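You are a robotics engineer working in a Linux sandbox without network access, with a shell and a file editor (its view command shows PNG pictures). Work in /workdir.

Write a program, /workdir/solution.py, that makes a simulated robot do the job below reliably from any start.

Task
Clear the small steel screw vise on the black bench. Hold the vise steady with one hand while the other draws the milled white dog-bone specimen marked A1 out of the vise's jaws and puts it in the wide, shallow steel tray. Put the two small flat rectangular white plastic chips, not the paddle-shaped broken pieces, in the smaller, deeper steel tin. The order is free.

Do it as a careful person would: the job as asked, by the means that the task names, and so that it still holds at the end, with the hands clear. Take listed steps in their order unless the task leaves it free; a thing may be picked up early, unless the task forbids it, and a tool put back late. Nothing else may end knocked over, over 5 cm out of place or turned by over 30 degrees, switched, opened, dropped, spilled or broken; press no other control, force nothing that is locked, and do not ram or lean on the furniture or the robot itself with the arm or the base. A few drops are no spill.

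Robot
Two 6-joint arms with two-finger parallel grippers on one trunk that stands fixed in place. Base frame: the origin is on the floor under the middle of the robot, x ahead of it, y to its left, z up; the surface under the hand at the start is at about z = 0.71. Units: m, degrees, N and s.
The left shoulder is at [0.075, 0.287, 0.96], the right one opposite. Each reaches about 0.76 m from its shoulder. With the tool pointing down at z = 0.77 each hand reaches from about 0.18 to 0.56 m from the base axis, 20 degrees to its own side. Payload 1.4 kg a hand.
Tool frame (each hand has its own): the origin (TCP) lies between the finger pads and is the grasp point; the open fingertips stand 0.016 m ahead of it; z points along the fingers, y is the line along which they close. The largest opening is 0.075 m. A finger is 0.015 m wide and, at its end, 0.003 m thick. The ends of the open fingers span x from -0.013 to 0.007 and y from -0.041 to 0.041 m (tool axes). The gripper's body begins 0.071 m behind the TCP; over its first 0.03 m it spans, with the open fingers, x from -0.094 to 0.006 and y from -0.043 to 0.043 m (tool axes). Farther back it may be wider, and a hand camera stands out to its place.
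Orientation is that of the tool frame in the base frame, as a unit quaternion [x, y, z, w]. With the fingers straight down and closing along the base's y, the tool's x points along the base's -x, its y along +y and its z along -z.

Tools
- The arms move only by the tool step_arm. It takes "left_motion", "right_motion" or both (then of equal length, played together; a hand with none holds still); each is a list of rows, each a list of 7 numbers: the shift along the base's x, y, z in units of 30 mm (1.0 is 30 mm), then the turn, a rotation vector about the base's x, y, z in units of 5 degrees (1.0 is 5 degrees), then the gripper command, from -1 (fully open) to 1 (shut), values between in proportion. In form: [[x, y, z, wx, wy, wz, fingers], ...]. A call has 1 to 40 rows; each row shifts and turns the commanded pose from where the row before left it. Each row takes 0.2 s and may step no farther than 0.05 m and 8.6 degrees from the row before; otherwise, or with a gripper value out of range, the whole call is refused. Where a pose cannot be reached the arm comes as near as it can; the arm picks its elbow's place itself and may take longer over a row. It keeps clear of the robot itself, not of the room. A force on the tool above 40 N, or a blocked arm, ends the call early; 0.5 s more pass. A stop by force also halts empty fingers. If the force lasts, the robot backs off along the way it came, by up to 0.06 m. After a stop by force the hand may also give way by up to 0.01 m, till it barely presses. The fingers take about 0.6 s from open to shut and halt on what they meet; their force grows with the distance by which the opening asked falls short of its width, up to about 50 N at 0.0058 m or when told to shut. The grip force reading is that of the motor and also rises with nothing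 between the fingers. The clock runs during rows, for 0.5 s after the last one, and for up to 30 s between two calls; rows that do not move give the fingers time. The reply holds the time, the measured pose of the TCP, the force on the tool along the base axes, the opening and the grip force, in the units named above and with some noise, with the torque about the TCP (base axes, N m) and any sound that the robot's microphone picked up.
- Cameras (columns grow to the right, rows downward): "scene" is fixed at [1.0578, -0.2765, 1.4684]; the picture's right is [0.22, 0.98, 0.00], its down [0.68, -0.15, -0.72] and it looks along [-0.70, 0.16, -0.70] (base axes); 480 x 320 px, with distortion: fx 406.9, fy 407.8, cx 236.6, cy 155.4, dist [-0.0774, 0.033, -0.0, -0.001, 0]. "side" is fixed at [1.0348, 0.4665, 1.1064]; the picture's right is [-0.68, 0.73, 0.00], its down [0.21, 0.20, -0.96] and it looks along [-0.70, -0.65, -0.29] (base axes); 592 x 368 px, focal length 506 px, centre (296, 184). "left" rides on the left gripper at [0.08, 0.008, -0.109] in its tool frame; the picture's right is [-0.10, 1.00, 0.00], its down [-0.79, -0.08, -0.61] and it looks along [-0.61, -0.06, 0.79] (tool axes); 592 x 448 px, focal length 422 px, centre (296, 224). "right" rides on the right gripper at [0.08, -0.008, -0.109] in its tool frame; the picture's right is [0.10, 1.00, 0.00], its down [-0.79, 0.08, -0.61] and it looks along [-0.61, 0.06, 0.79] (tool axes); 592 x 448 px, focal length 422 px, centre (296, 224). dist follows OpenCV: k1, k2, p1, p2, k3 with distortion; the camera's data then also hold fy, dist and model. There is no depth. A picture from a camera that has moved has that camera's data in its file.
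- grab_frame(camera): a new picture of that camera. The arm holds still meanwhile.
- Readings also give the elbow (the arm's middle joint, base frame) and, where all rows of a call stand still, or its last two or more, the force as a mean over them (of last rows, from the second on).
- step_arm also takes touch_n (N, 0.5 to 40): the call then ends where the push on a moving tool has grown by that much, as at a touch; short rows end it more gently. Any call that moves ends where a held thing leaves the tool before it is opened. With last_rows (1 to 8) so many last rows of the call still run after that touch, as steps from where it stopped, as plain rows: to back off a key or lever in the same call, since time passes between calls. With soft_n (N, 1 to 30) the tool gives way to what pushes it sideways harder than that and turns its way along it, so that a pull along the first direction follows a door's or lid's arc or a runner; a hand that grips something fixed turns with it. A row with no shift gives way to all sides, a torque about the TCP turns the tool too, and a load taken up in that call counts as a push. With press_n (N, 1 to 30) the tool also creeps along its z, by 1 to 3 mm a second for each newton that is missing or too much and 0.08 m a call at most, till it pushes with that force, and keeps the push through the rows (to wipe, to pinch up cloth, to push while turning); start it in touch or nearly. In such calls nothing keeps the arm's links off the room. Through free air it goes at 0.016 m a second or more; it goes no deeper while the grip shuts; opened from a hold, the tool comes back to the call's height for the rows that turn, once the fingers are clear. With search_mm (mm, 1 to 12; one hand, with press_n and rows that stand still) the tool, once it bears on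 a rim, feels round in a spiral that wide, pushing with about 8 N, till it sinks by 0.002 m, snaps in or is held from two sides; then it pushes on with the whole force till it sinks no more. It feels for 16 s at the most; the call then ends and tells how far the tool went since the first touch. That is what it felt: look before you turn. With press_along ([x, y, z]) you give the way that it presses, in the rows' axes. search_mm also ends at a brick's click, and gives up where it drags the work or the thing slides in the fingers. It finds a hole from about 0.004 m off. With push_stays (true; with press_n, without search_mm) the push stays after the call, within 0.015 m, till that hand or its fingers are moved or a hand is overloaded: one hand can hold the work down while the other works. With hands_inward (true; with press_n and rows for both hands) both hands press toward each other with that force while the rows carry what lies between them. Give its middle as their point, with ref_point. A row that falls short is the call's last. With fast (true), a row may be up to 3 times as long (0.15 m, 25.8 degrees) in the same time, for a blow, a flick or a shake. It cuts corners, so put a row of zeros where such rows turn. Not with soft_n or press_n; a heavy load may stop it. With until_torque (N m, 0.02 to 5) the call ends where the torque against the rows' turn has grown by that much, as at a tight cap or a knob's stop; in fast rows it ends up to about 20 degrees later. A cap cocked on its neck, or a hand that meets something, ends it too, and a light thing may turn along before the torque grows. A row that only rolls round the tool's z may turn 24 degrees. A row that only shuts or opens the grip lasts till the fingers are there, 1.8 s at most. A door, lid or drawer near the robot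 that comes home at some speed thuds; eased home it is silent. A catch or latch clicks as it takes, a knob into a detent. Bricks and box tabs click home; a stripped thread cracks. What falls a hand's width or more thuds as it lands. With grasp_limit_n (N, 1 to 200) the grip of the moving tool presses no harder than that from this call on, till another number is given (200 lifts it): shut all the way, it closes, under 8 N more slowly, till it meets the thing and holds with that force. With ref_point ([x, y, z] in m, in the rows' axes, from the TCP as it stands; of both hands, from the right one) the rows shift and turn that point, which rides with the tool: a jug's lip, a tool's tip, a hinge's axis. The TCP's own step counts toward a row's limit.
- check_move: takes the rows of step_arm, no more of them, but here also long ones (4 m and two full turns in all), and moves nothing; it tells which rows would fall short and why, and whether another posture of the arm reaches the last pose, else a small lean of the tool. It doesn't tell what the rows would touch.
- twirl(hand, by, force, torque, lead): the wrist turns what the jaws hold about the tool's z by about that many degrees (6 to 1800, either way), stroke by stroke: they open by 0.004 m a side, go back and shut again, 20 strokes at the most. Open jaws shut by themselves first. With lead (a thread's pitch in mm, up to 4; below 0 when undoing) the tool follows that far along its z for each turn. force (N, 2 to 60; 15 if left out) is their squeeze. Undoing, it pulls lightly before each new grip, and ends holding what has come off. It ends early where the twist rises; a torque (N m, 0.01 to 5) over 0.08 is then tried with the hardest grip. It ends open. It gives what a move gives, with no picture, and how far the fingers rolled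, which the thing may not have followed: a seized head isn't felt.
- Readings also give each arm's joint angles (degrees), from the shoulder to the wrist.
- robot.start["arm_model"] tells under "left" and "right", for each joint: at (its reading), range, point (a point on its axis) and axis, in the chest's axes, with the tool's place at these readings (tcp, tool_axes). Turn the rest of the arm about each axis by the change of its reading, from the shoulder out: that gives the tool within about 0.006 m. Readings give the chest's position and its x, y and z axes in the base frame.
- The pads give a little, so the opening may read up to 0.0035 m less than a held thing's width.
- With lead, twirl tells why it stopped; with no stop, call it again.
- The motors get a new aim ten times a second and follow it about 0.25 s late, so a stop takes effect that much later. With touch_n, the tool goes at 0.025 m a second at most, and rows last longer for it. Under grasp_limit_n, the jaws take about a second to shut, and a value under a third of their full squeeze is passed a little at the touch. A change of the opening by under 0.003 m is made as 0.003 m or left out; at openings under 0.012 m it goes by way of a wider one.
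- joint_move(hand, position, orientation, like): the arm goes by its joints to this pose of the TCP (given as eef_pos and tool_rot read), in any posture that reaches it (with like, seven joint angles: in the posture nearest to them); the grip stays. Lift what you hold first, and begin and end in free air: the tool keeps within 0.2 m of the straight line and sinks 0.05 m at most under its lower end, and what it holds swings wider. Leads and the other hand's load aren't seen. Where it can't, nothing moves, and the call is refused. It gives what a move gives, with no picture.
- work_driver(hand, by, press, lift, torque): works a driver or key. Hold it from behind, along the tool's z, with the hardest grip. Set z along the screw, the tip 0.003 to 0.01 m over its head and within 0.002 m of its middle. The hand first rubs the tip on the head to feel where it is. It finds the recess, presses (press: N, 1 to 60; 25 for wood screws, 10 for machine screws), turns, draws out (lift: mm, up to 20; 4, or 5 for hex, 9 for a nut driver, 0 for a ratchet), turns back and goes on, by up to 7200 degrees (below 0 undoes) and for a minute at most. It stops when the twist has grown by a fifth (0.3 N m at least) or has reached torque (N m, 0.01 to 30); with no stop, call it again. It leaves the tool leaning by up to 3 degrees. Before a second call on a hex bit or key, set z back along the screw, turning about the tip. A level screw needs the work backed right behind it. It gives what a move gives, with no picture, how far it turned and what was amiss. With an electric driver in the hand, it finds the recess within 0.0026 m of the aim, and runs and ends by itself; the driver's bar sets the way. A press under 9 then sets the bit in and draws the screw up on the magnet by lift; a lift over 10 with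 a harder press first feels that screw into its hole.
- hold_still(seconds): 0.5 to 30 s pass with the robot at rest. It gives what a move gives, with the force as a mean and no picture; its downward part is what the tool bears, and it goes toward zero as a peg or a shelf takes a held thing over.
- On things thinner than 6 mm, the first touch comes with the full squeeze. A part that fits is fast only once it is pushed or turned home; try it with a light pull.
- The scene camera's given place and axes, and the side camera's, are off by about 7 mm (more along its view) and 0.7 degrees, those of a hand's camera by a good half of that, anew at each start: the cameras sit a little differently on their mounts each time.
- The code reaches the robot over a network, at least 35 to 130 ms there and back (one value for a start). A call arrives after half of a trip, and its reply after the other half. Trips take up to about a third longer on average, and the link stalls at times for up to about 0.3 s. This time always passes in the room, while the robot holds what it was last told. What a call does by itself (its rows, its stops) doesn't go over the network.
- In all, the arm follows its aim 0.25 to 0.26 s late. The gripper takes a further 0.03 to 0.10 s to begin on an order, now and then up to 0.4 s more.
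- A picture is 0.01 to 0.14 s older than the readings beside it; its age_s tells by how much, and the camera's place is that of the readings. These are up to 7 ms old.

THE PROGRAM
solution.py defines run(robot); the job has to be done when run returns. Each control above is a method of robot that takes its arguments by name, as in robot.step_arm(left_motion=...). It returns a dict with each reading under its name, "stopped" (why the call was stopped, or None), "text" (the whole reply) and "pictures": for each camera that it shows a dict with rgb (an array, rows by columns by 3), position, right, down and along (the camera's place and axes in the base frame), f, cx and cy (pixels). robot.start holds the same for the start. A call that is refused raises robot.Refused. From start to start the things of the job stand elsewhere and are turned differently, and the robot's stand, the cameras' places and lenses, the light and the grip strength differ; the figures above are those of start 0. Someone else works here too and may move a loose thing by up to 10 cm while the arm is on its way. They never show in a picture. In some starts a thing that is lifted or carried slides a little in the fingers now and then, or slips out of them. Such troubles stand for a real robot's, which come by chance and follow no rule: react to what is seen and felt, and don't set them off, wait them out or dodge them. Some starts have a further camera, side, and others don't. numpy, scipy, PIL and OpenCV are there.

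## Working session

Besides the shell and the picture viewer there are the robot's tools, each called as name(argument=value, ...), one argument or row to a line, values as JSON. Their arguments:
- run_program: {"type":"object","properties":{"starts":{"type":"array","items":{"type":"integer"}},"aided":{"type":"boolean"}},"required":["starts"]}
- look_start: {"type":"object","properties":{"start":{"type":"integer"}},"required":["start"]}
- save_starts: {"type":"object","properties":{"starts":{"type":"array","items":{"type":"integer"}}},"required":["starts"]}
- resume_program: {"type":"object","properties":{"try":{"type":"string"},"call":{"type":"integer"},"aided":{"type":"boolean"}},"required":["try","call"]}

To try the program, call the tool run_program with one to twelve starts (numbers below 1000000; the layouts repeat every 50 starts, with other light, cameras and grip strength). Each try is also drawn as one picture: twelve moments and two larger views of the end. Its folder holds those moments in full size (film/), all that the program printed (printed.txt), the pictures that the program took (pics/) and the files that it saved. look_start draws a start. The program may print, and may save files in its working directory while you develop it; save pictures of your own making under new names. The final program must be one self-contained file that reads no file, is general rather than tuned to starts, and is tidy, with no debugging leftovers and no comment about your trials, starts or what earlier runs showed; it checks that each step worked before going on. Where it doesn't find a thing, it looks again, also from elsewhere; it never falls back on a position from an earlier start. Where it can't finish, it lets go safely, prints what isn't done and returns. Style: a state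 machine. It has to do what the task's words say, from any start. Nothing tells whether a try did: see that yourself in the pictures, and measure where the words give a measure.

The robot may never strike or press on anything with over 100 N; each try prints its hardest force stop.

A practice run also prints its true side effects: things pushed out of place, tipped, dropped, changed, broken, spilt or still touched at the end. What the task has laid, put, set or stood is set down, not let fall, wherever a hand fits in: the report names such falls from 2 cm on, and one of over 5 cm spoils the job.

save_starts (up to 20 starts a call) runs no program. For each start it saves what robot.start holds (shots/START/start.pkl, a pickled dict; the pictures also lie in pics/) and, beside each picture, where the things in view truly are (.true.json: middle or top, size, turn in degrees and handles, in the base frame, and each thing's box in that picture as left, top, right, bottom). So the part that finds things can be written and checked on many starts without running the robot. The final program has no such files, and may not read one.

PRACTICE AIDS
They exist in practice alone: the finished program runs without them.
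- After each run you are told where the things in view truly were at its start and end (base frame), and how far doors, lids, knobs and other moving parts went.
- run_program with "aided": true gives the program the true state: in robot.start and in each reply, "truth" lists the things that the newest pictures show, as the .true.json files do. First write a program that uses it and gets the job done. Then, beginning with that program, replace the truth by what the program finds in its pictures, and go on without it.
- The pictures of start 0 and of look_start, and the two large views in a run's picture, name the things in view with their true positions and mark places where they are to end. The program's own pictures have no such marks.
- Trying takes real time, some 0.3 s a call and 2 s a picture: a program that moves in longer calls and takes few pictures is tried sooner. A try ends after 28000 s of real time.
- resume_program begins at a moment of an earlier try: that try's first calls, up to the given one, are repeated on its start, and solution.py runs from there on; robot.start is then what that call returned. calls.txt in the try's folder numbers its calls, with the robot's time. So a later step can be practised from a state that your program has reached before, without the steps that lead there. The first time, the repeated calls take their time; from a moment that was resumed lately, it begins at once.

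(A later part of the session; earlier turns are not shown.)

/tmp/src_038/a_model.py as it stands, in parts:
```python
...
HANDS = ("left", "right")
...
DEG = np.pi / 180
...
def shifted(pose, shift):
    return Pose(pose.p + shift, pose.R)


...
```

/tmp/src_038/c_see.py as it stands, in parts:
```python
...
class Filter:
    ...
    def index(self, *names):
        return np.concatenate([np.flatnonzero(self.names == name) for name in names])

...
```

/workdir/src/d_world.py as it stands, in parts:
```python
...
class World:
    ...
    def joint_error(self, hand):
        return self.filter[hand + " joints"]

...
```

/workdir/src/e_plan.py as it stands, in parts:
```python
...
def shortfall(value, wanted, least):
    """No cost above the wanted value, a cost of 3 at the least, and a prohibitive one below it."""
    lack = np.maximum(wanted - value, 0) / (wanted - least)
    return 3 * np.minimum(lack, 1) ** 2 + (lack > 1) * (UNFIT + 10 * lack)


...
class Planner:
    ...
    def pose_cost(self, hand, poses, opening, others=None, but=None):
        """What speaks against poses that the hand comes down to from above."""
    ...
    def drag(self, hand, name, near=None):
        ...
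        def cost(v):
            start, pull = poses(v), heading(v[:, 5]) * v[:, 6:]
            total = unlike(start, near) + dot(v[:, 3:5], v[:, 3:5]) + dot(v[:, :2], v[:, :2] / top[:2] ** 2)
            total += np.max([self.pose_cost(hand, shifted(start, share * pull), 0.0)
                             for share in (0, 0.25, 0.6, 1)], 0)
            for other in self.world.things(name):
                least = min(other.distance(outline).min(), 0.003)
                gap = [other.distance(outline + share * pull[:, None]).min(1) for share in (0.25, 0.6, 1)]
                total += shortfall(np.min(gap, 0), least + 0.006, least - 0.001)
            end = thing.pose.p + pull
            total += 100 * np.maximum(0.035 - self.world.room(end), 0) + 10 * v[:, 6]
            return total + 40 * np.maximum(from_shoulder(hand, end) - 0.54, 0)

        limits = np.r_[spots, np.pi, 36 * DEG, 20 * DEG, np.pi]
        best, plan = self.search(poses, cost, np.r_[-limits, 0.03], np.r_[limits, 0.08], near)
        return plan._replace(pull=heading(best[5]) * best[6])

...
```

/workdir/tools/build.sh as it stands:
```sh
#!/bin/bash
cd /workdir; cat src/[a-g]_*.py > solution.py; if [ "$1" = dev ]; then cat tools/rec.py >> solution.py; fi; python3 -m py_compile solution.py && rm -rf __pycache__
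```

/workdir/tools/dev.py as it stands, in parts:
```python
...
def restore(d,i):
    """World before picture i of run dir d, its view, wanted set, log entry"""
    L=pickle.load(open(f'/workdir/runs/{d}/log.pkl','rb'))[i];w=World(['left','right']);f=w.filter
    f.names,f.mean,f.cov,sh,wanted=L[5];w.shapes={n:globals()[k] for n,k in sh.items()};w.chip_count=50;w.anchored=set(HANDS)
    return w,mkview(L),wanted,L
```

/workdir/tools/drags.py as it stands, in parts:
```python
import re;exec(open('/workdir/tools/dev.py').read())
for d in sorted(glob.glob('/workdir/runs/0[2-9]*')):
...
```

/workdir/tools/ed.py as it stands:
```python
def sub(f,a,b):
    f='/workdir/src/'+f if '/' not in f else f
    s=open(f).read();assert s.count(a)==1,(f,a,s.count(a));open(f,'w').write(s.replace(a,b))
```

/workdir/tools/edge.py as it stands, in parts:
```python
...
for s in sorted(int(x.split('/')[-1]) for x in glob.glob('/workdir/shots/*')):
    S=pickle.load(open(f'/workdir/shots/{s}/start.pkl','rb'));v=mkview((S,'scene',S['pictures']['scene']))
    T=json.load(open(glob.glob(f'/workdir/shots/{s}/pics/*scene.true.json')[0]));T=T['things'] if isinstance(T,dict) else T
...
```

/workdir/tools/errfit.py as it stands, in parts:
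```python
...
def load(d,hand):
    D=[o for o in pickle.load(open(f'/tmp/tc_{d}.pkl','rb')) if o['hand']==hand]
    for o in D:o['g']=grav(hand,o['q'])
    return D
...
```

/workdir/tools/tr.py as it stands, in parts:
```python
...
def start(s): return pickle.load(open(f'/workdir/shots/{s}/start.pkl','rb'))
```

run_program(
  starts=[205,175,255,203],
  aided=true,
)

```text
start 205: the program ran to its end; ended at 1950 s after 978 calls; force stops 4, the hardest at 40 N; side effects: none; picture: runs/040_start205/film.png
truly, at the start (base frame, m): lower grip middle [0.607, -0.003, 0.732], turned -90.0 degrees; dog-bone specimen middle [0.695, 0.009, 0.713], turned 178.0 degrees; steel sample tray middle [0.504, -0.206, 0.727], turned -52.0 degrees; plastic offcut middle [0.534, 0.06, 0.712], turned 8.0 degrees; scrap tin middle [0.586, 0.215, 0.735], turned 97.0 degrees; plastic offcut middle [0.692, -0.015, 0.712], turned 7.0 degrees; lower grip jaw middle [0.63, 0.012, 0.739], slid to 0.002 (shut 0.0, open 0.006); lower grip clamp screw middle [0.629, 0.077, 0.74], turned to 480.0 degrees (shut 0.0, open 1320.0)
truly, at the end (base frame, m): lower grip middle [0.605, -0.015, 0.732], turned -92.0 degrees; dog-bone specimen middle [0.497, -0.195, 0.715], turned 81.0 degrees; steel sample tray middle [0.504, -0.206, 0.727], turned -52.0 degrees; plastic offcut middle [0.585, 0.215, 0.716], turned 1.0 degrees; scrap tin middle [0.586, 0.215, 0.735], turned 97.0 degrees; plastic offcut middle [0.693, -0.028, 0.712], turned -22.0 degrees
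truly, parts that move: lower grip jaw slides from 0 (shut) to 6 (open) mm: 2 at the start, 2 to 2 on the way, 2 at the end; lower grip clamp screw turns from 0 (shut) to 1320 (open) degrees: 480 at the start, 478.6 to 480.6 on the way, 480.5 at the end; green buffer plunger slides from 0 (shut) to 19 (open) mm: -0 at the start, -0 to -0 on the way, -0 at the end; first strip end turns from 0 (shut) to 90 (open) degrees: -0 at the start, -0 to -0 on the way, 0 at the end; second strip end turns from 0 (shut) to 90 (open) degrees: 0 at the start, 0 to 0 on the way, 0 at the end; blue buffer plunger slides from 0 (shut) to 19 (open) mm: -0 at the start, -0 to -0 on the way, -0 at the end; red buffer plunger slides from 0 (shut) to 19 (open) mm: -0 at the start, -0 to -0 on the way, -0 at the end; third strip end turns from 0 (shut) to 90 (open) degrees: 0 at the start, 0 to 0 on the way, 0 at the end
Setback: a move was stopped in row 1 (left hand): the force on the tool passed its limit at 40 N (the readings are from after the stop); the commanded pose is now the measured one.
Setback: neither hand can get at the chip.
Setback: a move was stopped in row 2 (left hand): the force on the tool passed its limit at 40 N (the readings are from after the stop); the commanded pose is now the measured one.
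Setback: the left hand's fingers did not close on the chip.
Setback: a move was stopped in row 2 (left hand): the force on the tool passed its limit at 40 N (the readings are from after the stop); the commanded pose is now the measured one.
Setback: a move was stopped in row 5 (left hand): the force on the tool passed its limit at 40 N (the readings are from after the stop); the commanded pose is now the measured one.
Setback: neither hand can get at the chip.
Setback: the left hand's fingers did not close on the chip.
Not done: 1 chip still to be put in the tin.

start 175: the program ran to its end; ended at 488 s after 251 calls; force stops 0; side effects: none; picture: runs/040_start175/film.png
truly, at the start (base frame, m): lower grip middle [0.557, -0.053, 0.732], turned -90.0 degrees; dog-bone specimen middle [0.644, -0.051, 0.721], turned -94.0 degrees; steel sample tray middle [0.472, -0.241, 0.727], turned 160.0 degrees; plastic offcut middle [0.505, 0.185, 0.712], turned 5.0 degrees; scrap tin middle [0.493, 0.306, 0.735], turned -53.0 degrees; plastic offcut middle [0.624, -0.012, 0.712], turned 44.0 degrees; lower grip clamp screw middle [0.579, 0.027, 0.74], turned to 480.0 degrees (shut 0.0, open 1320.0); lower grip jaw middle [0.58, -0.038, 0.739], slid to 0.002 (shut 0.0, open 0.006); red buffer plunger middle [0.688, 0.2, 0.764], slid to -0.0 (shut 0.0, open 0.019); green buffer plunger middle [0.68, 0.087, 0.764], slid to -0.0 (shut 0.0, open 0.019); blue buffer plunger middle [0.708, 0.147, 0.764], slid to -0.0 (shut 0.0, open 0.019); spring buffer middle [0.688, 0.2, 0.73], turned -104.0 degrees; spring buffer middle [0.68, 0.087, 0.73], turned -68.0 degrees; spent specimen piece middle [0.665, 0.025, 0.711], turned 180.0 degrees; spring buffer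 middle [0.708, 0.147, 0.73], turned -81.0 degrees; spent specimen piece middle [0.7, 0.035, 0.711], turned 5.0 degrees
truly, at the end (base frame, m): lower grip middle [0.558, -0.064, 0.732], turned -91.0 degrees; dog-bone specimen middle [0.452, -0.222, 0.724], turned -141.0 degrees; steel sample tray middle [0.472, -0.241, 0.727], turned 160.0 degrees; plastic offcut middle [0.492, 0.308, 0.716], turned 27.0 degrees; scrap tin middle [0.493, 0.306, 0.735], turned -53.0 degrees; plastic offcut middle [0.515, 0.298, 0.718], turned 112.0 degrees; emergency stop knob middle [0.558, 0.721, 0.855], turned to -0.0 degrees (shut 0.0, open 45.0); small spanner middle [0.491, 0.751, 0.714], turned -86.0 degrees; specimen half middle [0.483, -0.261, 0.724], turned -141.0 degrees
truly, parts that move: lower grip clamp screw turns from 0 (shut) to 1320 (open) degrees: 480 at the start, 479.3 to 480.1 on the way, 479.3 at the end; lower grip jaw slides from 0 (shut) to 6 (open) mm: 2 at the start, 2 to 2 on the way, 2 at the end; red buffer plunger slides from 0 (shut) to 19 (open) mm: -0 at the start, -0 to -0 on the way, -0 at the end; green buffer plunger slides from 0 (shut) to 19 (open) mm: -0 at the start, -0 to -0 on the way, -0 at the end; blue buffer plunger slides from 0 (shut) to 19 (open) mm: -0 at the start, -0 to -0 on the way, -0 at the end; emergency stop knob turns from 0 (shut) to 45 (open) degrees: -0 at the start, -0 to -0 on the way, -0 at the end; small spanner jaw slides from 0 (shut) to 12 (open) mm: -0 at the start, -0 to -0 on the way, -0 at the end; small spanner thumb screw turns from 0 (shut) to 1440 (open) degrees: 0 at the start, 0 to 0 on the way, 0 at the end
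Setback: the left hand has no way to the vise.
The chip was set down in the tin, but no picture shows it there.
The chip was set down in the tin, but no picture shows it there.

start 255: the program ran to its end; ended at 409 s after 221 calls; force stops 0; side effects: none; picture: runs/040_start255/film.png
truly, at the start (base frame, m): lower grip middle [0.607, -0.003, 0.732], turned -90.0 degrees; dog-bone specimen middle [0.695, 0.009, 0.713], turned 178.0 degrees; steel sample tray middle [0.504, -0.206, 0.727], turned -52.0 degrees; plastic offcut middle [0.534, 0.06, 0.712], turned 8.0 degrees; scrap tin middle [0.586, 0.215, 0.735], turned 97.0 degrees; plastic offcut middle [0.692, -0.015, 0.712], turned 7.0 degrees; lower grip clamp screw middle [0.629, 0.077, 0.74], turned to 480.0 degrees (shut 0.0, open 1320.0); lower grip jaw middle [0.63, 0.012, 0.739], slid to 0.002 (shut 0.0, open 0.006); green buffer plunger middle [0.73, 0.137, 0.764], slid to -0.0 (shut 0.0, open 0.019); red buffer plunger middle [0.738, 0.25, 0.764], slid to -0.0 (shut 0.0, open 0.019); spring buffer middle [0.73, 0.137, 0.73], turned -68.0 degrees; spent specimen piece middle [0.715, 0.075, 0.711], turned 180.0 degrees; blue buffer plunger middle [0.758, 0.197, 0.764], slid to -0.0 (shut 0.0, open 0.019); spring buffer middle [0.738, 0.25, 0.73], turned -104.0 degrees
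truly, at the end (base frame, m): lower grip middle [0.597, -0.016, 0.732], turned -92.0 degrees; dog-bone specimen middle [0.495, -0.195, 0.715], turned 82.0 degrees; steel sample tray middle [0.504, -0.206, 0.727], turned -52.0 degrees; plastic offcut middle [0.592, 0.21, 0.716], turned 2.0 degrees; scrap tin middle [0.586, 0.215, 0.735], turned 97.0 degrees; plastic offcut middle [0.691, -0.048, 0.712], turned -78.0 degrees
truly, parts that move: lower grip clamp screw turns from 0 (shut) to 1320 (open) degrees: 480 at the start, 479.9 to 480.1 on the way, 479.9 at the end; lower grip jaw slides from 0 (shut) to 6 (open) mm: 2 at the start, 2 to 2 on the way, 2 at the end; green buffer plunger slides from 0 (shut) to 19 (open) mm: -0 at the start, -0 to -0 on the way, -0 at the end; red buffer plunger slides from 0 (shut) to 19 (open) mm: -0 at the start, -0 to -0 on the way, -0 at the end; blue buffer plunger slides from 0 (shut) to 19 (open) mm: -0 at the start, -0 to -0 on the way, -0 at the end; first strip end turns from 0 (shut) to 90 (open) degrees: -0 at the start, -0 to -0 on the way, -0 at the end; second strip end turns from 0 (shut) to 90 (open) degrees: 0 at the start, 0 to 0 on the way, 0 at the end; third strip end turns from 0 (shut) to 90 (open) degrees: 0 at the start, 0 to 0 on the way, 0 at the end
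The specimen was set down in the tray, but no picture shows it there.
Setback: neither hand can get at the chip.
Setback: neither hand can get at the chip.
Setback: neither hand can get at the chip.
Setback: neither hand can get at the chip.
Setback: neither hand can get at the chip.
Setback: neither hand can get at the chip.
Setback: neither hand can get at the chip.
Setback: neither hand can get at the chip.
Not done: 1 chip still to be put in the tin.

start 203: the program ran to its end; ended at 522 s after 296 calls; force stops 0; side effects: none; picture: runs/040_start203/film.png
truly, at the start (base frame, m): lower grip middle [0.557, 0.047, 0.732], turned -90.0 degrees; dog-bone specimen middle [0.644, 0.049, 0.721], turned -94.0 degrees; steel sample tray middle [0.481, -0.191, 0.727], turned 88.0 degrees; plastic offcut middle [0.598, 0.131, 0.712], turned 61.0 degrees; scrap tin middle [0.451, 0.349, 0.735], turned -24.0 degrees; plastic offcut middle [0.584, 0.179, 0.712], turned -62.0 degrees; lower grip jaw middle [0.58, 0.062, 0.739], slid to 0.002 (shut 0.0, open 0.006); lower grip clamp screw middle [0.579, 0.127, 0.74], turned to 480.0 degrees (shut 0.0, open 1320.0)
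truly, at the end (base frame, m): lower grip middle [0.558, 0.048, 0.732], turned -91.0 degrees; dog-bone specimen middle [0.464, -0.198, 0.724], turned -46.0 degrees; steel sample tray middle [0.481, -0.191, 0.727], turned 88.0 degrees; plastic offcut middle [0.471, 0.348, 0.719], turned 143.0 degrees; scrap tin middle [0.451, 0.349, 0.735], turned -24.0 degrees; plastic offcut middle [0.448, 0.348, 0.716], turned 48.0 degrees
truly, parts that move: lower grip jaw slides from 0 (shut) to 6 (open) mm: 2 at the start, 2 to 2 on the way, 2 at the end; lower grip clamp screw turns from 0 (shut) to 1320 (open) degrees: 480 at the start, 479.7 to 480.1 on the way, 479.7 at the end; green buffer plunger slides from 0 (shut) to 19 (open) mm: -0 at the start, -0 to -0 on the way, -0 at the end; first strip end turns from 0 (shut) to 90 (open) degrees: 0 at the start, 0 to 0 on the way, 0 at the end; second strip end turns from 0 (shut) to 90 (open) degrees: 0 at the start, 0 to 0 on the way, 0 at the end; blue buffer plunger slides from 0 (shut) to 19 (open) mm: -0 at the start, -0 to -0 on the way, -0 at the end; stirrer plate heat dial turns from 270 (shut) to 0 (open) degrees: 270 at the start, 270 to 270 on the way, 270 at the end; stirrer plate stir dial turns from 0 (shut) to 180 (open) degrees: 0 at the start, 0 to 0 on the way, 0 at the end
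```

```bash
cd /workdir; python3 tools/sum.py 040_start255 | cut -c1-260 | tail -n +2; grep -A6 "STATE assign" runs/040_start255/dev.txt | grep "PLAN.*chip" | cut -c1-130 | sed -n 1,14p; echo; python3 tools/sum.py 040_start205 | cut -c1-200 | tail -n +5; grep -A6 "STATE assign" runs/040_start205/dev.txt | grep "PLAN.*chip" | cut -c1-130 | sed -n 3,16p
```

```text
  slide_vise Nonel#41 p21Lv5s5 (575 26 38.8 y2 l-10 t26) s1.3/1.3/1.2 w26 o46 c0.3 sp30 d(0 0 -1) w27.4 g18 p22Rs4n5c4v 
  hold_vise specl#66 p23Rscv (519 2 37.5 y1 l18 t38) s1.2/1.1/1.1 w26 o46 c6.3 sp118 d(-1 1 0) w26.3 g16 
  take specl#78 p24Ls4 (670 42 14.0 y-16 l0 t46) s1.5/1.3/1.2 w20 o40 c5.6 sp13 d(5 -3 -1) w19.4 g16 put specl#97 p25Lt6 p26Lt4 p27Lct4 p28Lt 
  take chipl#133 p29Ln6c5v5 (526 83 15.5 y14 l0 t34) s1.2/1.1/1.0 w18 o34 c1.4 sp96 d(7 -2 -1) w17.3 g16 put chipl#155 p30Ln6 p31Ln p32Ln4tvc !!neither hand can get at the chip!! p33Lt5v5c !!neither hand can get at the chip!! p34Ltvc !!neither hand can get at 
  check_vise chipl#196 p40Ltvc 
  slide_vise chipl#198 p41Ltvc (519 7 38.9 y0 l-10 t25) s1.1/1.1/1.1 w26 o46 c0.3 sp68 d(-1 2 -1) w27.4 g16 
  check_vise chipl#218 p42Ltc4v 
  finish chipl#220
   PLAN grip left chip 1 (526 83 15.5 y14 l0 t34) s1.7/1.6/1.0 w18 o34 c1.3 sp96 0.7s
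   PLAN grip left chip 1 (526 83 15.5 y14 l0 t34) s1.7/1.6/1.0 w18 o34 c1.3 sp96 0.7s
   PLAN grip left chip 2 (685 2 11.5 y-52 l0 t60) s1.6/1.7/1.5 w18 o33 c68.0 sp5 0.3s
   PLAN drag left chip 2 (685 -5 22.5 y100 l-20 t-36) s1.7/1.7/1.4 w[-26.  63.] o0 c361.8 sp-19 0.4s
   PLAN grip right chip 2 (684 -20 13.4 y21 l0 t50) s2.0/1.9/1.4 w30 o48 c48.2 sp5 0.4s
   PLAN drag right chip 2 (686 -24 22.5 y-101 l20 t-36) s1.9/2.3/1.4 w[-27. -25.] o0 c358.0 sp-12 0.4s
   PLAN grip left chip 3 (680 -17 11.2 y-1 l0 t61) s1.6/1.5/1.4 w30 o48 c67.9 sp5 0.3s
   PLAN drag left chip 3 (684 -4 22.5 y100 l-20 t-36) s1.7/1.6/1.4 w[-59.  53.] o0 c360.5 sp-18 0.4s
   PLAN grip right chip 3 (683 -21 13.4 y23 l0 t50) s2.1/1.9/1.4 w30 o50 c48.0 sp5 0.4s
   PLAN drag right chip 3 (686 -16 22.5 y-100 l20 t-36) s2.0/2.2/1.4 w[-51. -17.] o0 c358.1 sp-14 0.4s
   PLAN grip left chip 4 (685 2 11.6 y-52 l0 t60) s1.7/1.5/1.4 w18 o36 c66.7 sp5 0.3s
   PLAN drag left chip 4 (687 -3 22.5 y100 l-20 t-36) s1.7/1.6/1.4 w[-59.  52.] o0 c361.2 sp-20 0.4s
   PLAN grip right chip 4 (684 -21 13.4 y24 l0 t50) s2.2/2.0/1.4 w30 o47 c48.2 sp5 0.4s
   PLAN drag right chip 4 (687 -24 22.6 y148 l-20 t-34) s2.1/2.3/1.4 w[-43.  -9.] o0 c358.0 sp-13 0.4s

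  take chipl#125 p27Ln5c4v6 (527 84 16.3 y7 l0 t22) s1.1/1.1/1.0 w18 o38 c0.5 sp62 d(6 -2 -2) w17.0 g17 put chipl#147 p28Ln6 p29Ln p30Lnv p31Ln4v p32L p33Ln4 p34Ln4v5 p35Ltv5 p36Lnv4 p37Lt4 p38Lv p39L
  slide_vise chipl#277 p57Ltvc (526 14 39.4 y-2 l-11 t17) s1.1/1.1/1.1 w26 o46 c0.2 sp35 d(-1 0 -2) w27.5 g16 p58Ltv 
  take chipl#302 p59L p60Lcv !!a move was stopped in row 1 (left hand): the force on the tool passed its limit at 40 N (the readings are from!! p61Lv p62L p63Lv p64Lv p65Lv5 p66Rtv p67Ltv p68Lnv p69Rt
  take chipl#450 p88Lc8 !!a move was stopped in row 2 (left hand): the force on the tool passed its limit at 40 N (the readings are from!! p89Lv p90L p91Lv p92Ltv p93Lv4 p94Rtv p95Ltv p96Lnv4 p97Rtv p
  take chipl#565 p111Lc5 (677 22 13.4 y-40 l0 t49) s1.6/1.3/1.2 w18 o38 c9.1 sp5 d(0 -4 -2) w0.0 g23 !!the left hand's fingers did not close on the chip!! p112Ltv p113Lntv p114Ltv p115Ln5 p116Ln p117L
  take chipl#701 p140L p141Lvc !!a move was stopped in row 2 (left hand): the force on the tool passed its limit at 40 N (the readings are from!! !!a move was stopped in row 5 (left hand): the force o
  take chipl#928 p186Lc5 (677 22 13.4 y-40 l0 t49) s1.6/1.3/1.2 w18 o38 c8.9 sp6 d(1 -1 -0) w0.0 g33 !!the left hand's fingers did not close on the chip!! 
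  check_vise chipl#953 p187Ltv 
  slide_vise chipl#955 p188Ltv (474 18 38.9 y-1 l-11 t25) s1.1/1.1/0.9 w26 o46 c0.3 sp111 d(0 1 -0) w27.5 g17 
  check_vise chipl#975 p189Ltv 
  finish chipl#977
   PLAN grip left chip 2 (674 17 13.3 y-27 l0 t50) s1.3/1.6/1.4 w18 o37 c47.2 sp14 0.4s
   PLAN drag left chip 2 (674 14 22.5 y98 l-20 t-36) s1.6/1.4/1.4 w[-47.  27.] o0 c355.6 sp-8 0.5s
   PLAN grip right chip 2 (683 -2 11.6 y53 l0 t59) s2.1/2.6/1.4 w30 o50 c64.8 sp5 0.3s
   PLAN drag right chip 2 (677 9 22.6 y152 l-20 t-35) s2.1/2.6/1.4 w[-48. -23.] o0 c359.7 sp-16 0.4s
   PLAN grip left chip 2 (676 19 13.4 y-40 l0 t49) s1.5/1.7/1.3 w18 o37 c9.0 sp5 0.2s
   PLAN drag left chip 2 (676 16 22.6 y99 l-20 t-34) s1.7/1.5/1.3 w[-26.  50.] o0 c356.2 sp-9 0.5s
   PLAN grip left chip 2 (675 19 13.4 y-40 l0 t49) s1.5/1.7/1.3 w18 o38 c8.9 sp6 0.2s
   PLAN grip left chip 3 (679 20 13.3 y-39 l0 t50) s2.3/2.7/1.4 w18 o37 c49.8 sp5 0.2s
   PLAN drag left chip 3 (678 15 22.5 y-149 l20 t-36) s2.4/2.6/1.5 w[-78.  -0.] o0 c356.1 sp-10 0.5s
   PLAN grip right chip 3 (686 -1 11.3 y53 l0 t61) s2.2/2.2/1.6 w30 o50 c67.4 sp5 0.2s
   PLAN drag right chip 3 (678 7 22.5 y-99 l20 t-36) s2.1/2.3/1.6 w[-56. -17.] o0 c359.8 sp-16 0.4s
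   PLAN grip left chip 4 (677 20 13.4 y-40 l0 t49) s1.6/1.7/1.4 w18 o38 c9.1 sp5 0.2s
   PLAN drag left chip 4 (679 18 22.5 y99 l-20 t-36) s1.9/1.5/1.4 w[-30.  37.] o0 c356.5 sp-10 0.6s
   PLAN grip right chip 4 (684 -1 11.5 y53 l0 t60) s2.3/2.5/1.6 w30 o50 c65.9 sp5 0.2s
```

```bash
cd /workdir; r=runs/040_start255; grep -n "PIC" $r/dev.txt | sed -n 18,30p | cut -c1-150; python3 tools/sum.py 040_start175 | cut -c1-220 | tail -n +4; grep -B3 -A1 "SETBACK" runs/040_start175/dev.txt | cut -c1-170; grep "SHOWS" runs/040_start175/dev.txt runs/040_start255/dev.txt
```

```text
88:   PIC 23 #70 right specimenL[721 40 179]i2e(1 32 2) -tin chip 1[534 84 11]i2e(0 24 3) -tray vise[555 3 2]i2e(3 24 3)  0.3s
103:   PIC 24 #82 left specimenL[722 39 180]i4e(2 31 2) -tin -chip 1 -tray -vise  0.3s
133:   PIC 25 #107 left -tin -chip 1 tray[515 -184 131]i6e(11 22 3) -vise  0.2s
153:   PIC 26 #125 left -tin -chip 1 tray[514 -185 131]i4e(10 21 3) -vise  0.3s
159:   PIC 27 #130 left -tin chip 1[533 85 10]i2e(-1 25 2) tray[515 -183 131]i4e(11 23 3) -vise  0.4s
163:   PIC 28 #133 left -tin -chip 1 tray[515 -183 131]i2e(11 23 3) -vise  0.3s
175:   PIC 29 #137 left tin[576 242 99]i6e(-10 27 2) chip 1[534 85 10]i5e(0 25 2) -tray vise[553 4 2]i5e(1 25 3)  0.2s
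201:   PIC 30 #159 left tin[576 244 99]i6e(-10 29 2) -tray -vise  0.3s
221:   PIC 31 #177 left tin[577 244 99]i1e(-9 29 2) -tray -vise  0.3s
230:   PIC 32 #182 left tin[576 243 99]i4e(-10 28 2) tray[514 -182 131]i2e(10 24 3) vise[553 5 2]i3e(1 26 3) chip 2[695 -16 106]e(4 32 4)  0.1s
242:   PIC 33 #184 left -tin tray[514 -182 131]i5e(10 24 3) vise[553 4 2]i5e(1 25 3) chip 3[694 -16 103]e(3 32 1)  0.3s
254:   PIC 34 #186 left -tin tray[514 -182 131]i2e(10 24 3) vise[553 4 2]i2e(1 25 3) chip 4[695 -16 106]e(4 32 4)  0.2s
266:   PIC 35 #188 left -tin tray[514 -182 131]i3e(10 24 3) vise[553 4 2]i2e(1 25 3) chip 5[694 -16 106]e(3 32 4)  0.3s
  take specl#61 p24L p25Lvsc (628 -51 18.0 y-9 l-14 t46) s1.3/1.5/1.5 w2 o25 c2.4 sp18 d(2 0 1) w1.4 g24 put specl#90 p26Lt5 p27Lt 
  take chipl#117 p28Lnc (508 182 16.0 y5 l0 t-0) s1.1/1.2/1.2 w18 o38 c0.0 sp30 d(-1 1 1) w17.3 g16 put chipl#138 p29Ln5 p30Ln p31Ln p32Lcn 
  take chipl#168 p33L p34Lv5c5 (621 -8 14.2 y-56 l0 t45) s1.5/1.3/1.4 w30 o46 c2.7 sp19 d(2 0 5) w29.2 g16 put chipl#194 p35Ln p36Ln p37Ln p38Ln 
  check_vise chipl#223 p39Lv5t5 
  slide_vise chipr#226 p40Rv (513 -115 39.6 y8 l10 t14) s1.2/1.2/1.1 w26 o46 c0.2 sp70 d(-1 0 -0) w27.4 g16 
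  check_vise chipr#247 p41Ltv 
  finish chipr#250
      #47 108s l n11 d[-54.9  30.    2.5] -> (512 38 164.0 y-80 l8 t20) w75.1 g0 F[ 4. -2. -2.]  
   PIC 22 #48 left vise[546 -114 6]i41e(2 -6 0) specimen[671 -59 355]i7e(2 -6 -1) chip 1[626 -17 44]i4e(2 -5 -0) -tin -chip 2 tray[473 -245 159]i6e(1 -4 -1)  0.4s
   PLAN hold left  (561 -55 37.9 y-82 l4 t53) s1.5/1.3/1.5 w30 o48 c53.9 sp43 4.1s
SETBACK the left hand has no way to the vise
STATE recover specimen right #48
runs/040_start175/dev.txt:   SHOWS specimen True [ 0.468 -0.243 -0.895]
runs/040_start175/dev.txt:   SHOWS chip False [0.496 0.304 0.475]
runs/040_start175/dev.txt:   SHOWS chip False [0.496 0.304 0.475]
runs/040_start175/dev.txt:   SHOWS chip False [0.496 0.304 0.475]
runs/040_start175/dev.txt:   SHOWS chip False [0.517 0.295 2.009]
runs/040_start175/dev.txt:   SHOWS chip False [0.517 0.295 2.009]
runs/040_start175/dev.txt:   SHOWS chip False [0.517 0.295 2.009]
runs/040_start255/dev.txt:   SHOWS specimen False [ 0.514 -0.185  2.344]
runs/040_start255/dev.txt:   SHOWS specimen False [ 0.514 -0.185  2.344]
runs/040_start255/dev.txt:   SHOWS specimen False [ 0.514 -0.185  2.344]
runs/040_start255/dev.txt:   SHOWS chip True [0.577 0.24  0.073]
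```

```bash
cd /workdir; python3 - <<'E'
exec(open('/workdir/tools/dev.py').read())
for s in (5,23,24,27):
    S=pickle.load(open(f'/workdir/shots/{s}/start.pkl','rb'));print(s,{k:S[k] for k in S if 'chest' in k})
for d in ('040_start255','040_start205','038_start105','038_start127','039_start127'):
    LL=pickle.load(open(f'runs/{d}/log.pkl','rb'));L=[l for l in LL if len(l)>5][-1];w,v,_,L=restore(d,LL.index(L) if 0 else max(i for i,l in enumerate(LL) if len(l)>5))
    print(d,[np.round(w.joint_error(h)/DEG,1) for h in HANDS],L[0].get('chest axes'))
E
sed -n 1,45p src/a_model.py | tail -32; sed -n '/^SHOULDER_OFFSET\|^UPPER_ARM\|^JOINT_\|^WRIST\|^FOREARM/p' src/a_model.py
```

```text
5 {'chest position': [-0.0001, 0.0001, 0.96], 'chest axes': [[1.0, -0.0002, 0.0], [0.0002, 1.0, 0.0], [0.0, 0.0, 1.0]]}
23 {'chest position': [-0.0001, 0.0, 0.9602], 'chest axes': [[1.0, 0.0, 0.0], [0.0, 1.0, 0.0], [0.0, 0.0, 1.0]]}
24 {'chest position': [0.0, 0.0002, 0.9598], 'chest axes': [[1.0, -0.0002, 0.0], [0.0002, 1.0, 0.0], [0.0, 0.0, 1.0]]}
27 {'chest position': [0.0001, -0.0, 0.9599], 'chest axes': [[1.0, -0.0002, 0.0], [0.0002, 1.0, 0.0], [0.0, 0.0, 1.0]]}
040_start255 [array([-2.1,  0.8, -0.4,  4.8,  3.7, -0.8]), array([ 2.9, -0.3, -0.2, -2.5,  0.1,  0.1])] [[1.0, 0.0, 0.0], [0.0, 1.0, 0.0], [0.0, 0.0, 1.0]]
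040_start205 [array([-2.2,  0.7, -0.1,  4.7,  3.8, -0.4]), array([ 3. , -0.4, -0.1, -2.8,  0.1,  0.3])] [[1.0, 0.0, 0.0], [0.0, 1.0, 0.0], [0.0, 0.0, 1.0]]
038_start105 [array([-1.7,  0.7, -0.4,  4.9,  3.9, -0.7]), array([ 2.8, -0.2, -0.2, -2.5,  0.1,  0.2])] [[1.0, 0.0, 0.0], [0.0, 1.0, 0.0], [0.0, 0.0, 1.0]]
038_start127 [array([-0.3, -0.2,  0. , -2.7,  0.9,  0.6]), array([-1.9,  0.6, -1.5, -1.3, -4.5,  1.2])] [[1.0, 0.0, 0.0], [0.0, 1.0, 0.0], [0.0, 0.0, 1.0]]
039_start127 [array([-0.5, -0.2, -0.5, -2.6,  0.9,  0.5]), array([-2.2,  0.7, -2. , -1.2, -4.8,  1. ])] [[1.0, 0.0, 0.0], [0.0, 1.0, 0.0], [0.0, 0.0, 1.0]]
from scipy.spatial.transform import Rotation

BENCH = 0.71
UP = np.array([0.0, 0.0, 1.0])
HANDS = ("left", "right")
SIDE = {"left": 1, "right": -1}
OTHER = {"left": "right", "right": "left"}
DEG = np.pi / 180

Pose = namedtuple("Pose", "p R")


class Setback(Exception):
    """A step did not work out and has to be tried anew."""


def unit(v):
    return v / np.maximum(np.linalg.norm(v, axis=-1, keepdims=True), 1e-9)


def dot(a, b):
    return (a * b).sum(-1)


def turn(vector):
    """Rotation matrix (or matrices) of a rotation vector."""
    return Rotation.from_rotvec(vector).as_matrix()


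def turn_between(start, end):
    """Rotation vector that takes one orientation to another."""
    return Rotation.from_matrix(end @ np.swapaxes(start, -1, -2)).as_rotvec()
UPPER_ARM, FOREARM, WRIST_LINK = 0.264, np.hypot(0.245, 0.06), 0.074
FOREARM_BEND = np.arctan2(0.06, 0.245)
SHOULDER_OFFSET = 0.02
WRIST_TO_TCP = np.array([0.044, 0.0, 0.1663])
JOINT_LOW = np.array([-140, -80, 14, -85, 6, -113]) * DEG
JOINT_HIGH = np.array([165, 112, 168, 85, 174, 113]) * DEG
```

```bash
cd /workdir; python3 - <<'E'
exec(open('/workdir/tools/ed.py').read())
sub('e_plan.py','''np.r_[spots, np.pi, 36 * DEG, 20 * DEG, np.pi]''','''np.r_[spots, np.pi, 40 * DEG, 40 * DEG, np.pi]''')
sub('e_plan.py','''            total += np.max([self.pose_cost(hand, shifted(start, share * pull), 0.0)''','''            total += shortfall(-start.R[:, 2, 2], np.cos(36 * DEG), np.cos(41 * DEG))
            total += np.max([self.pose_cost(hand, shifted(start, share * pull), 0.0)''')
E
r=runs/040_start175; q=runs/040_start255; python3 tools/mont.py v/a.png 3 0.75 $r/o30.jpg $r/o31.jpg $r/o36.jpg $q/o26.jpg $q/o27.jpg $q/o28.jpg; cat tools/showtest.py | head -30
```

```text
exec(open('/workdir/tools/dev.py').read())
import re
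for d in sorted(sum([glob.glob('/workdir/runs/'+p) for p in sys.argv[1:]],[])):
    d=d.split('/')[-1];out=''
    LOG=pickle.load(open(f'/workdir/runs/{d}/log.pkl','rb'))
    lines=open(f'/workdir/runs/{d}/dev.txt').read().split('\n');pl=None;st=''
    puts=[]
    for k,l in enumerate(lines):
        if l.startswith('STATE'):st=l.split()[1]
        if 'PIC' in l:i=int(l.split()[1])
        if 'PIC' in l and st=='put':lastput=i
        m=re.match(r'\s+SHOWS (\w+) (\w+) \[(.*)\]',l)
        if m:
            w,v,wanted,L=restore(d,i);w.observe(v,wanted);place=np.array(m[3].split(),float)
            t=time.time();r=w.shows(v,m[1],place);t=time.time()-t
            w,v,wanted,L=restore(d,lastput);w.observe(v,wanted);r0=w.shows(v,m[1],place)
            out+=f' {m[1][0]}{i}:{m[2][0]}>{str(r)[0]}'+('(FP)' if r0 else '')
    print(d,out,'%.1fs'%t)
```

View /workdir/v/a.png

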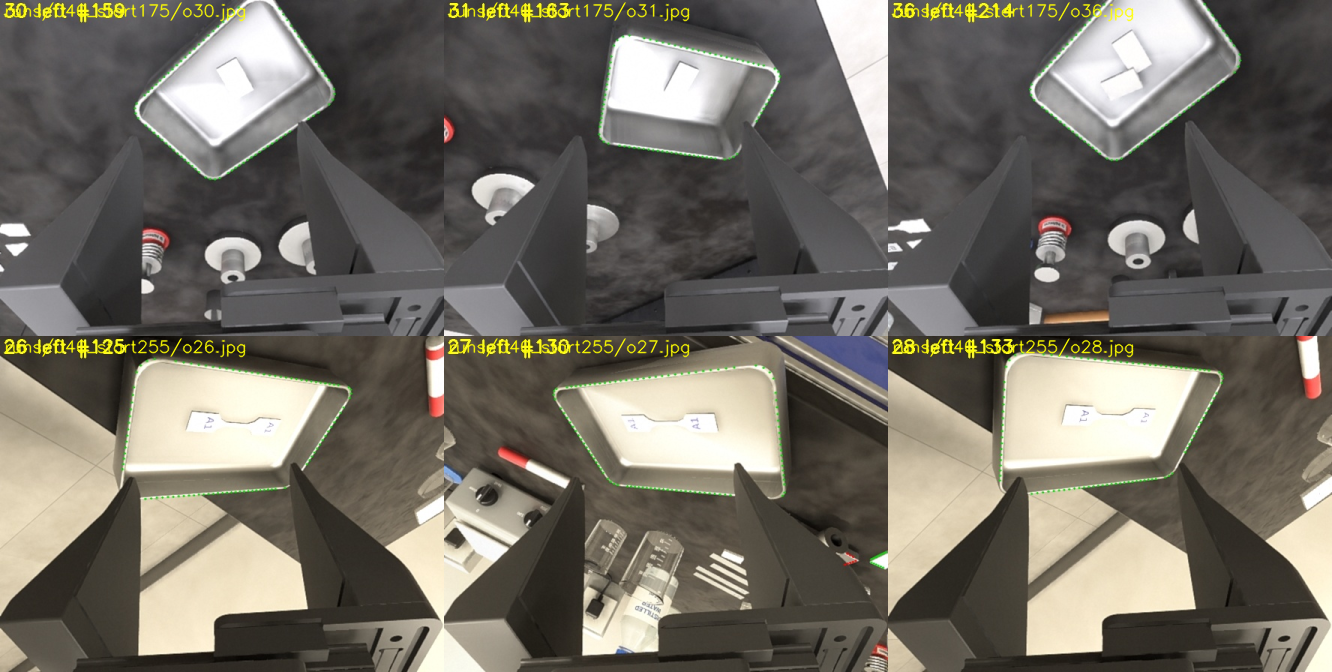

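```bash
cd /workdir; tools/build.sh dev
```

```text
(no output)
```

run_program(
  starts=[255,205,305],
  aided=true,
)

```text
start 255: the program ran to its end; ended at 710 s after 404 calls; force stops 0; side effects: none; picture: runs/041_start255/film.png
truly, at the start (base frame, m): lower grip middle [0.607, -0.003, 0.732], turned -90.0 degrees; dog-bone specimen middle [0.695, 0.009, 0.713], turned 178.0 degrees; steel sample tray middle [0.504, -0.206, 0.727], turned -52.0 degrees; plastic offcut middle [0.534, 0.06, 0.712], turned 8.0 degrees; scrap tin middle [0.586, 0.215, 0.735], turned 97.0 degrees; plastic offcut middle [0.692, -0.015, 0.712], turned 7.0 degrees; lower grip clamp screw middle [0.629, 0.077, 0.74], turned to 480.0 degrees (shut 0.0, open 1320.0); lower grip jaw middle [0.63, 0.012, 0.739], slid to 0.002 (shut 0.0, open 0.006); green buffer plunger middle [0.73, 0.137, 0.764], slid to -0.0 (shut 0.0, open 0.019); red buffer plunger middle [0.738, 0.25, 0.764], slid to -0.0 (shut 0.0, open 0.019); spring buffer middle [0.73, 0.137, 0.73], turned -68.0 degrees; spent specimen piece middle [0.715, 0.075, 0.711], turned 180.0 degrees; blue buffer plunger middle [0.758, 0.197, 0.764], slid to -0.0 (shut 0.0, open 0.019); spring buffer middle [0.738, 0.25, 0.73], turned -104.0 degrees
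truly, at the end (base frame, m): lower grip middle [0.6, -0.011, 0.732], turned -92.0 degrees; dog-bone specimen middle [0.497, -0.192, 0.715], turned 84.0 degrees; steel sample tray middle [0.504, -0.206, 0.727], turned -52.0 degrees; plastic offcut middle [0.584, 0.21, 0.716], turned 9.0 degrees; scrap tin middle [0.586, 0.215, 0.735], turned 97.0 degrees; plastic offcut middle [0.593, 0.231, 0.718], turned 109.0 degrees
truly, parts that move: lower grip clamp screw turns from 0 (shut) to 1320 (open) degrees: 480 at the start, 478.3 to 480.2 on the way, 478.3 at the end; lower grip jaw slides from 0 (shut) to 6 (open) mm: 2 at the start, 2 to 2 on the way, 2 at the end; green buffer plunger slides from 0 (shut) to 19 (open) mm: -0 at the start, -0 to -0 on the way, -0 at the end; red buffer plunger slides from 0 (shut) to 19 (open) mm: -0 at the start, -0 to -0 on the way, -0 at the end; blue buffer plunger slides from 0 (shut) to 19 (open) mm: -0 at the start, -0 to -0 on the way, -0 at the end; first strip end turns from 0 (shut) to 90 (open) degrees: -0 at the start, -0 to -0 on the way, -0 at the end; second strip end turns from 0 (shut) to 90 (open) degrees: 0 at the start, 0 to 0 on the way, 0 at the end; third strip end turns from 0 (shut) to 90 (open) degrees: 0 at the start, 0 to 0 on the way, 0 at the end
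The specimen was set down in the tray, but no picture shows it there.

start 205: the program ran to its end; ended at 1275 s after 777 calls; force stops 0; side effects: none; picture: runs/041_start205/film.png
truly, at the start (base frame, m): lower grip middle [0.607, -0.003, 0.732], turned -90.0 degrees; dog-bone specimen middle [0.695, 0.009, 0.713], turned 178.0 degrees; steel sample tray middle [0.504, -0.206, 0.727], turned -52.0 degrees; plastic offcut middle [0.534, 0.06, 0.712], turned 8.0 degrees; scrap tin middle [0.586, 0.215, 0.735], turned 97.0 degrees; plastic offcut middle [0.692, -0.015, 0.712], turned 7.0 degrees; lower grip jaw middle [0.63, 0.012, 0.739], slid to 0.002 (shut 0.0, open 0.006); lower grip clamp screw middle [0.629, 0.077, 0.74], turned to 480.0 degrees (shut 0.0, open 1320.0)
truly, at the end (base frame, m): lower grip middle [0.6, -0.016, 0.732], turned -94.0 degrees; dog-bone specimen middle [0.494, -0.189, 0.715], turned 83.0 degrees; steel sample tray middle [0.504, -0.206, 0.727], turned -52.0 degrees; plastic offcut middle [0.586, 0.211, 0.716], turned 5.0 degrees; scrap tin middle [0.586, 0.215, 0.735], turned 97.0 degrees; plastic offcut middle [0.693, -0.017, 0.712], turned 2.0 degrees
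truly, parts that move: lower grip jaw slides from 0 (shut) to 6 (open) mm: 2 at the start, 2 to 2 on the way, 2 at the end; lower grip clamp screw turns from 0 (shut) to 1320 (open) degrees: 480 at the start, 478.6 to 480 on the way, 478.7 at the end; green buffer plunger slides from 0 (shut) to 19 (open) mm: -0 at the start, -0 to -0 on the way, -0 at the end; first strip end turns from 0 (shut) to 90 (open) degrees: -0 at the start, -0 to -0 on the way, 0 at the end; second strip end turns from 0 (shut) to 90 (open) degrees: 0 at the start, 0 to 0 on the way, 0 at the end; blue buffer plunger slides from 0 (shut) to 19 (open) mm: -0 at the start, -0 to -0 on the way, -0 at the end; red buffer plunger slides from 0 (shut) to 19 (open) mm: -0 at the start, -0 to -0 on the way, -0 at the end; third strip end turns from 0 (shut) to 90 (open) degrees: 0 at the start, 0 to 0 on the way, 0 at the end
Setback: a move was stopped in row 5 (left hand): the held thing left the tool; the commanded pose is now the measured one.
Setback: no chip was found.
Setback: no chip was found.
Not done: 1 chip still to be put in the tin.

start 305: the program ran to its end; ended at 591 s after 302 calls; force stops 0; side effects: none; picture: runs/041_start305/film.png
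truly, at the start (base frame, m): lower grip middle [0.607, -0.003, 0.732], turned -90.0 degrees; dog-bone specimen middle [0.695, 0.009, 0.713], turned 178.0 degrees; steel sample tray middle [0.504, -0.206, 0.727], turned -52.0 degrees; plastic offcut middle [0.534, 0.06, 0.712], turned 8.0 degrees; scrap tin middle [0.586, 0.215, 0.735], turned 97.0 degrees; plastic offcut middle [0.692, -0.015, 0.712], turned 7.0 degrees; lower grip clamp screw middle [0.629, 0.077, 0.74], turned to 480.0 degrees (shut 0.0, open 1320.0)
truly, at the end (base frame, m): lower grip middle [0.602, -0.013, 0.732], turned -90.0 degrees; dog-bone specimen middle [0.499, -0.2, 0.715], turned 84.0 degrees; steel sample tray middle [0.504, -0.206, 0.727], turned -52.0 degrees; plastic offcut middle [0.592, 0.209, 0.716], turned 6.0 degrees; scrap tin middle [0.586, 0.215, 0.735], turned 97.0 degrees; plastic offcut middle [0.594, 0.236, 0.716], turned 15.0 degrees
truly, parts that move: lower grip clamp screw turns from 0 (shut) to 1320 (open) degrees: 480 at the start, 480 to 480.6 on the way, 480 at the end; lower grip jaw slides from 0 (shut) to 6 (open) mm: 2 at the start, 2 to 2 on the way, 2 at the end; green buffer plunger slides from 0 (shut) to 19 (open) mm: -0 at the start, -0 to -0 on the way, -0 at the end; first strip end turns from 0 (shut) to 90 (open) degrees: -0 at the start, -0 to -0 on the way, 0 at the end; second strip end turns from 0 (shut) to 90 (open) degrees: 0 at the start, 0 to 0 on the way, 0 at the end; blue buffer plunger slides from 0 (shut) to 19 (open) mm: -0 at the start, -0 to -0 on the way, -0 at the end; red buffer plunger slides from 0 (shut) to 19 (open) mm: -0 at the start, -0 to -0 on the way, -0 at the end; third strip end turns from 0 (shut) to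 90 (open) degrees: 0 at the start, 0 to 0 on the way, 0 at the end
The specimen was set down in the tray, but no picture shows it there.
```

```bash
cd /workdir; for s in 255 305; do python3 tools/sum.py 041_start$s | cut -c1-150 | tail -n +6; done; python3 tools/sum.py 041_start205 | cut -c1-420 | tail -n +2; grep -B9 -A3 "held thing left" runs/041_start205/dev.txt | cut -c1-160 | head -24; python3 tools/drags.py | grep 041; cat tools/why.py
```

```text
  slide_vise chipr#282 p60Rvc (521 8 39.4 y3 l10 t18) s1.3/1.3/1.1 w26 o46 c0.3 sp30 d(0 0 -4) w27.4 g16 p61Ltv 
  drag chipl#308 p62Lc4 p63Lvc 
  take chipl#334 p64Lc4 (667 77 14.3 y-21 l0 t44) s1.3/1.7/1.2 w30 o50 c2.0 sp24 d(2 0 -1) w29.2 g16 put chipl#356 p65Ln6 p66Ln 
  check_vise chipl#379 p67Lt5v4 
  slide_vise chipl#381 p68Ltv (465 2 38.9 y1 l-11 t25) s1.2/1.1/1.0 w26 o46 c0.3 sp110 d(-1 1 -2) w27.4 g17 
  check_vise chipl#401 p69Ltv 
  finish chipl#403
  slide_vise chipr#174 p33Rc4 p34Rnv85 p35Rvc (588 -84 39.1 y44 l-10 t23) s1.2/1.2/1.1 w26 o46 c0.3 sp29 d(-2 -1 -2) w27.3 g16 p36Ltv 
  drag chipl#207 p37Lc p38Lvc 
  take chipl#232 p39Lc4 (665 19 13.7 y-39 l0 t48) s1.9/1.3/1.2 w18 o38 c5.3 sp11 d(3 -2 0) w17.1 g17 put chipl#255 p40Ln5 p41Ln 
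  check_vise chipl#277 p42Lt5v4 
  slide_vise chipl#279 p43Ltv (479 -7 38.9 y8 l-12 t25) s1.2/1.1/1.0 w26 o46 c0.3 sp94 d(-1 2 -2) w27.3 g16 
  check_vise chipl#299 p44Ltv 
  finish chipl#301
  slide_vise Nonel#40 p21Lv5s5 (577 25 38.8 y4 l-12 t26) s1.3/1.3/1.2 w26 o46 c0.3 sp30 d(-2 -1 -2) w27.2 g16 p22Rs6n6c4v 
  hold_vise specl#64 p23Rsn4v (527 1 36.7 y10 l17 t45) s1.2/1.2/1.2 w26 o46 c6.3 sp133 d(-2 -1 1) w26.5 g16 
  take specl#75 p24Ls4 (670 41 14.0 y-16 l-0 t46) s1.4/1.3/1.1 w20 o40 c5.4 sp14 d(2 -1 0) w19.0 g17 !!a move was stopped in row 5 (left hand): the held thing left the tool!! p25Rn7c5v4s 
  hold_vise specl#103 p26Rnvs (529 1 37.7 y7 l9 t39) s1.1/1.1/1.1 w26 o46 c3.6 sp98 d(-1 1 1) w27.5 g16 
  take specl#114 p27Ls (671 53 13.9 y-30 l0 t46) s1.4/1.3/1.1 w20 o40 c3.0 sp18 d(2 -1 -0) w19.0 g16 put specl#134 p28Lt6 p29Lt 
  take chipl#160 p30Ln6c4v5 (522 83 15.6 y6 l0 t33) s1.2/1.2/1.0 w18 o37 c1.4 sp105 d(3 -2 -1) w17.0 g17 put chipl#185 p31Ln4 p32Ln p33Ln4v4 p34Lnv p35L p36Ln p37Ln4v4 p38Ltv5 p39Lnv4 p40Lt4 p41Lv p42Ln4v4 p43Ln4 p44Ln p45Ln p46Ln p47Ln5tv4 p48Ln p49Ltv p50Lv p51Lntv p52Lntv p53L p54Lt4v p55Lnv4 p56Ltv p57Lnv p58Lt4 p59Lt4v p60Ln6 p61Ln4 p62Ln p63Rn4tv p64Rt p65Rtv4 p66Rt p67Rt p68Rt p69Rt p70R p71R p72Ln4 p73Ln p74L
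  check_vise chipl#752 p165Lt5v5 
  slide_vise chipl#755 p166Lv (526 10 38.9 y5 l-9 t26) s1.2/1.2/1.0 w26 o46 c0.3 sp62 d(1 2 1) w27.5 g16 
  check_vise chipl#774 p167Ltv 
  finish chipl#776
      #82 180s l n2 d[ -2.1   0.9 -15.2] -> (669 42 36.2 y-16 l-0 t46) w38.8 g0 F[-2.  1.  2.]  
      #83 181s l n2 d[ 1.2 -0.5 -8.8] -> (670 42 23.7 y-16 l0 t46) w38.8 g0 F[-9.  5.  2.]  
      #84 182s l n2 d[ 0.4 -0.2 -3.9] -> (671 40 23.1 y-16 l0 t46) w38.8 g0 F[0. 1. 2.]  
      #85 183s l n2 d[-1.3  0.9 -4.1] -> (669 42 15.6 y-16 l0 t46) w38.8 g0 F[10. -4. -1.]  
      #86 184s l n2 d[ 1.  -0.6 -4. ] -> (672 40 15.4 y-16 l0 t47) w38.8 g0 F[-9.  4.  2.]  
      #87 185s l n2 d[-1.3  1.2 -4.2] -> (671 41 14.3 y-16 l-0 t47) w38.8 g0 F[-8.  3.  3.]  
      #88 186s l n2 d[-1.   0.7 -4.1] -> (672 41 14.3 y-16 l-0 t46) w38.8 g0 F[-4.  2.  2.]  
      #89 189s l n3 d[0. 0. 0.] -> (672 40 14.1 y-15 l-0 t47) w19.0 g17 F[-9.  5.  4.]  
      #90 190s l n3 d[-0.2  0.1 20. ] -> (668 42 16.2 y-15 l-0 t45) w19.0 g17 F[ 9. -4. -2.]  
      #91 193s l n5 d[ 3.5 -1.9 40.3] -> (665 44 44.9 y-16 l0 t44) w0.0 g29 F[-5.  2.  0.] stopped in row 5 (left hand): the held thing left the tool; the comma
SETBACK a move was stopped in row 5 (left hand): the held thing left the tool; the commanded pose is now the measured one
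STATE recover specimen left #91
STATE let_go specimen left #91
      #92 194s l n3 d[-0.2  0.1 20. ] -> (664 45 56.1 y-16 l-0 t44) w0.0 g29 F[ 8. -5. -2.]  
/041_start255 l y-135 l37 t-6 pull -28. 64. moved [-15.  57.] z 19.9 17.9 14.3 push -8
/041_start305 l y92 l-37 t-13 pull -62. 50. moved [-13.  12.] z 20.3 19.0 16.1 push -12
exec(open('/workdir/tools/dev.py').read())
d=sys.argv[1]
for i in map(int,sys.argv[2:]):
    w,v,wanted,L=restore(d,i);w.begin(v)
    for n in ('tray','vise','tin'):
        if n in w.shapes:w.follow(v,n)
    T=[p for k,p in tplaces(L[3]) if k=='chip']
    print(i,'truth',np.round(T,3).tolist())
    for place in v.search(w.camera(v),CHIP,10):
        if not T or min(np.hypot(*(place-t)[:2]) for t in T)>.025:continue
        f=w.fit(v,'chip',CHIP,place)
        if f is None:print('  none');continue
        eye,pose=w.camera(v,f.mean).p,on_bench(f.place)
        shown=w.unhidden(v,to_base(pose,CHIP_FACE),w.fixtures());face=w.brightness(v,f,CHIP_FACE[shown])
        facing=CHIP.outward@pose.R.T@(eye-pose.p)>0
        around=CHIP.points+.003*CHIP.outward-.004*facing[:,None]*UP
        dark=w.brightness(v,f,around)<.6*np.median(face);sh=w.unhidden(v,to_base(pose,around),w.fixtures())
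        print('  ',f.place,'score %.2f shown %.2f strain %.1f neck %s steep %.2f | faceshown %.2f'%(f.score,f.shown.mean(),f.strain,w.has_neck(v,f),unit(eye-pose.p)[2],shown.mean()),'dark',[round(dark[CHIP.side==s].mean(),2) for s in range(4)],'%.2f %.2f'%(dark.mean(),dark[sh].mean()),'p3 %.2f'%(np.percentile(face,3)/np.median(face)),'bloom %.2f'%(1e3*f.mean[-1]*np.linalg.norm(eye-pose.p)/v.f),w.convinces(v,'chip',f,False))
```

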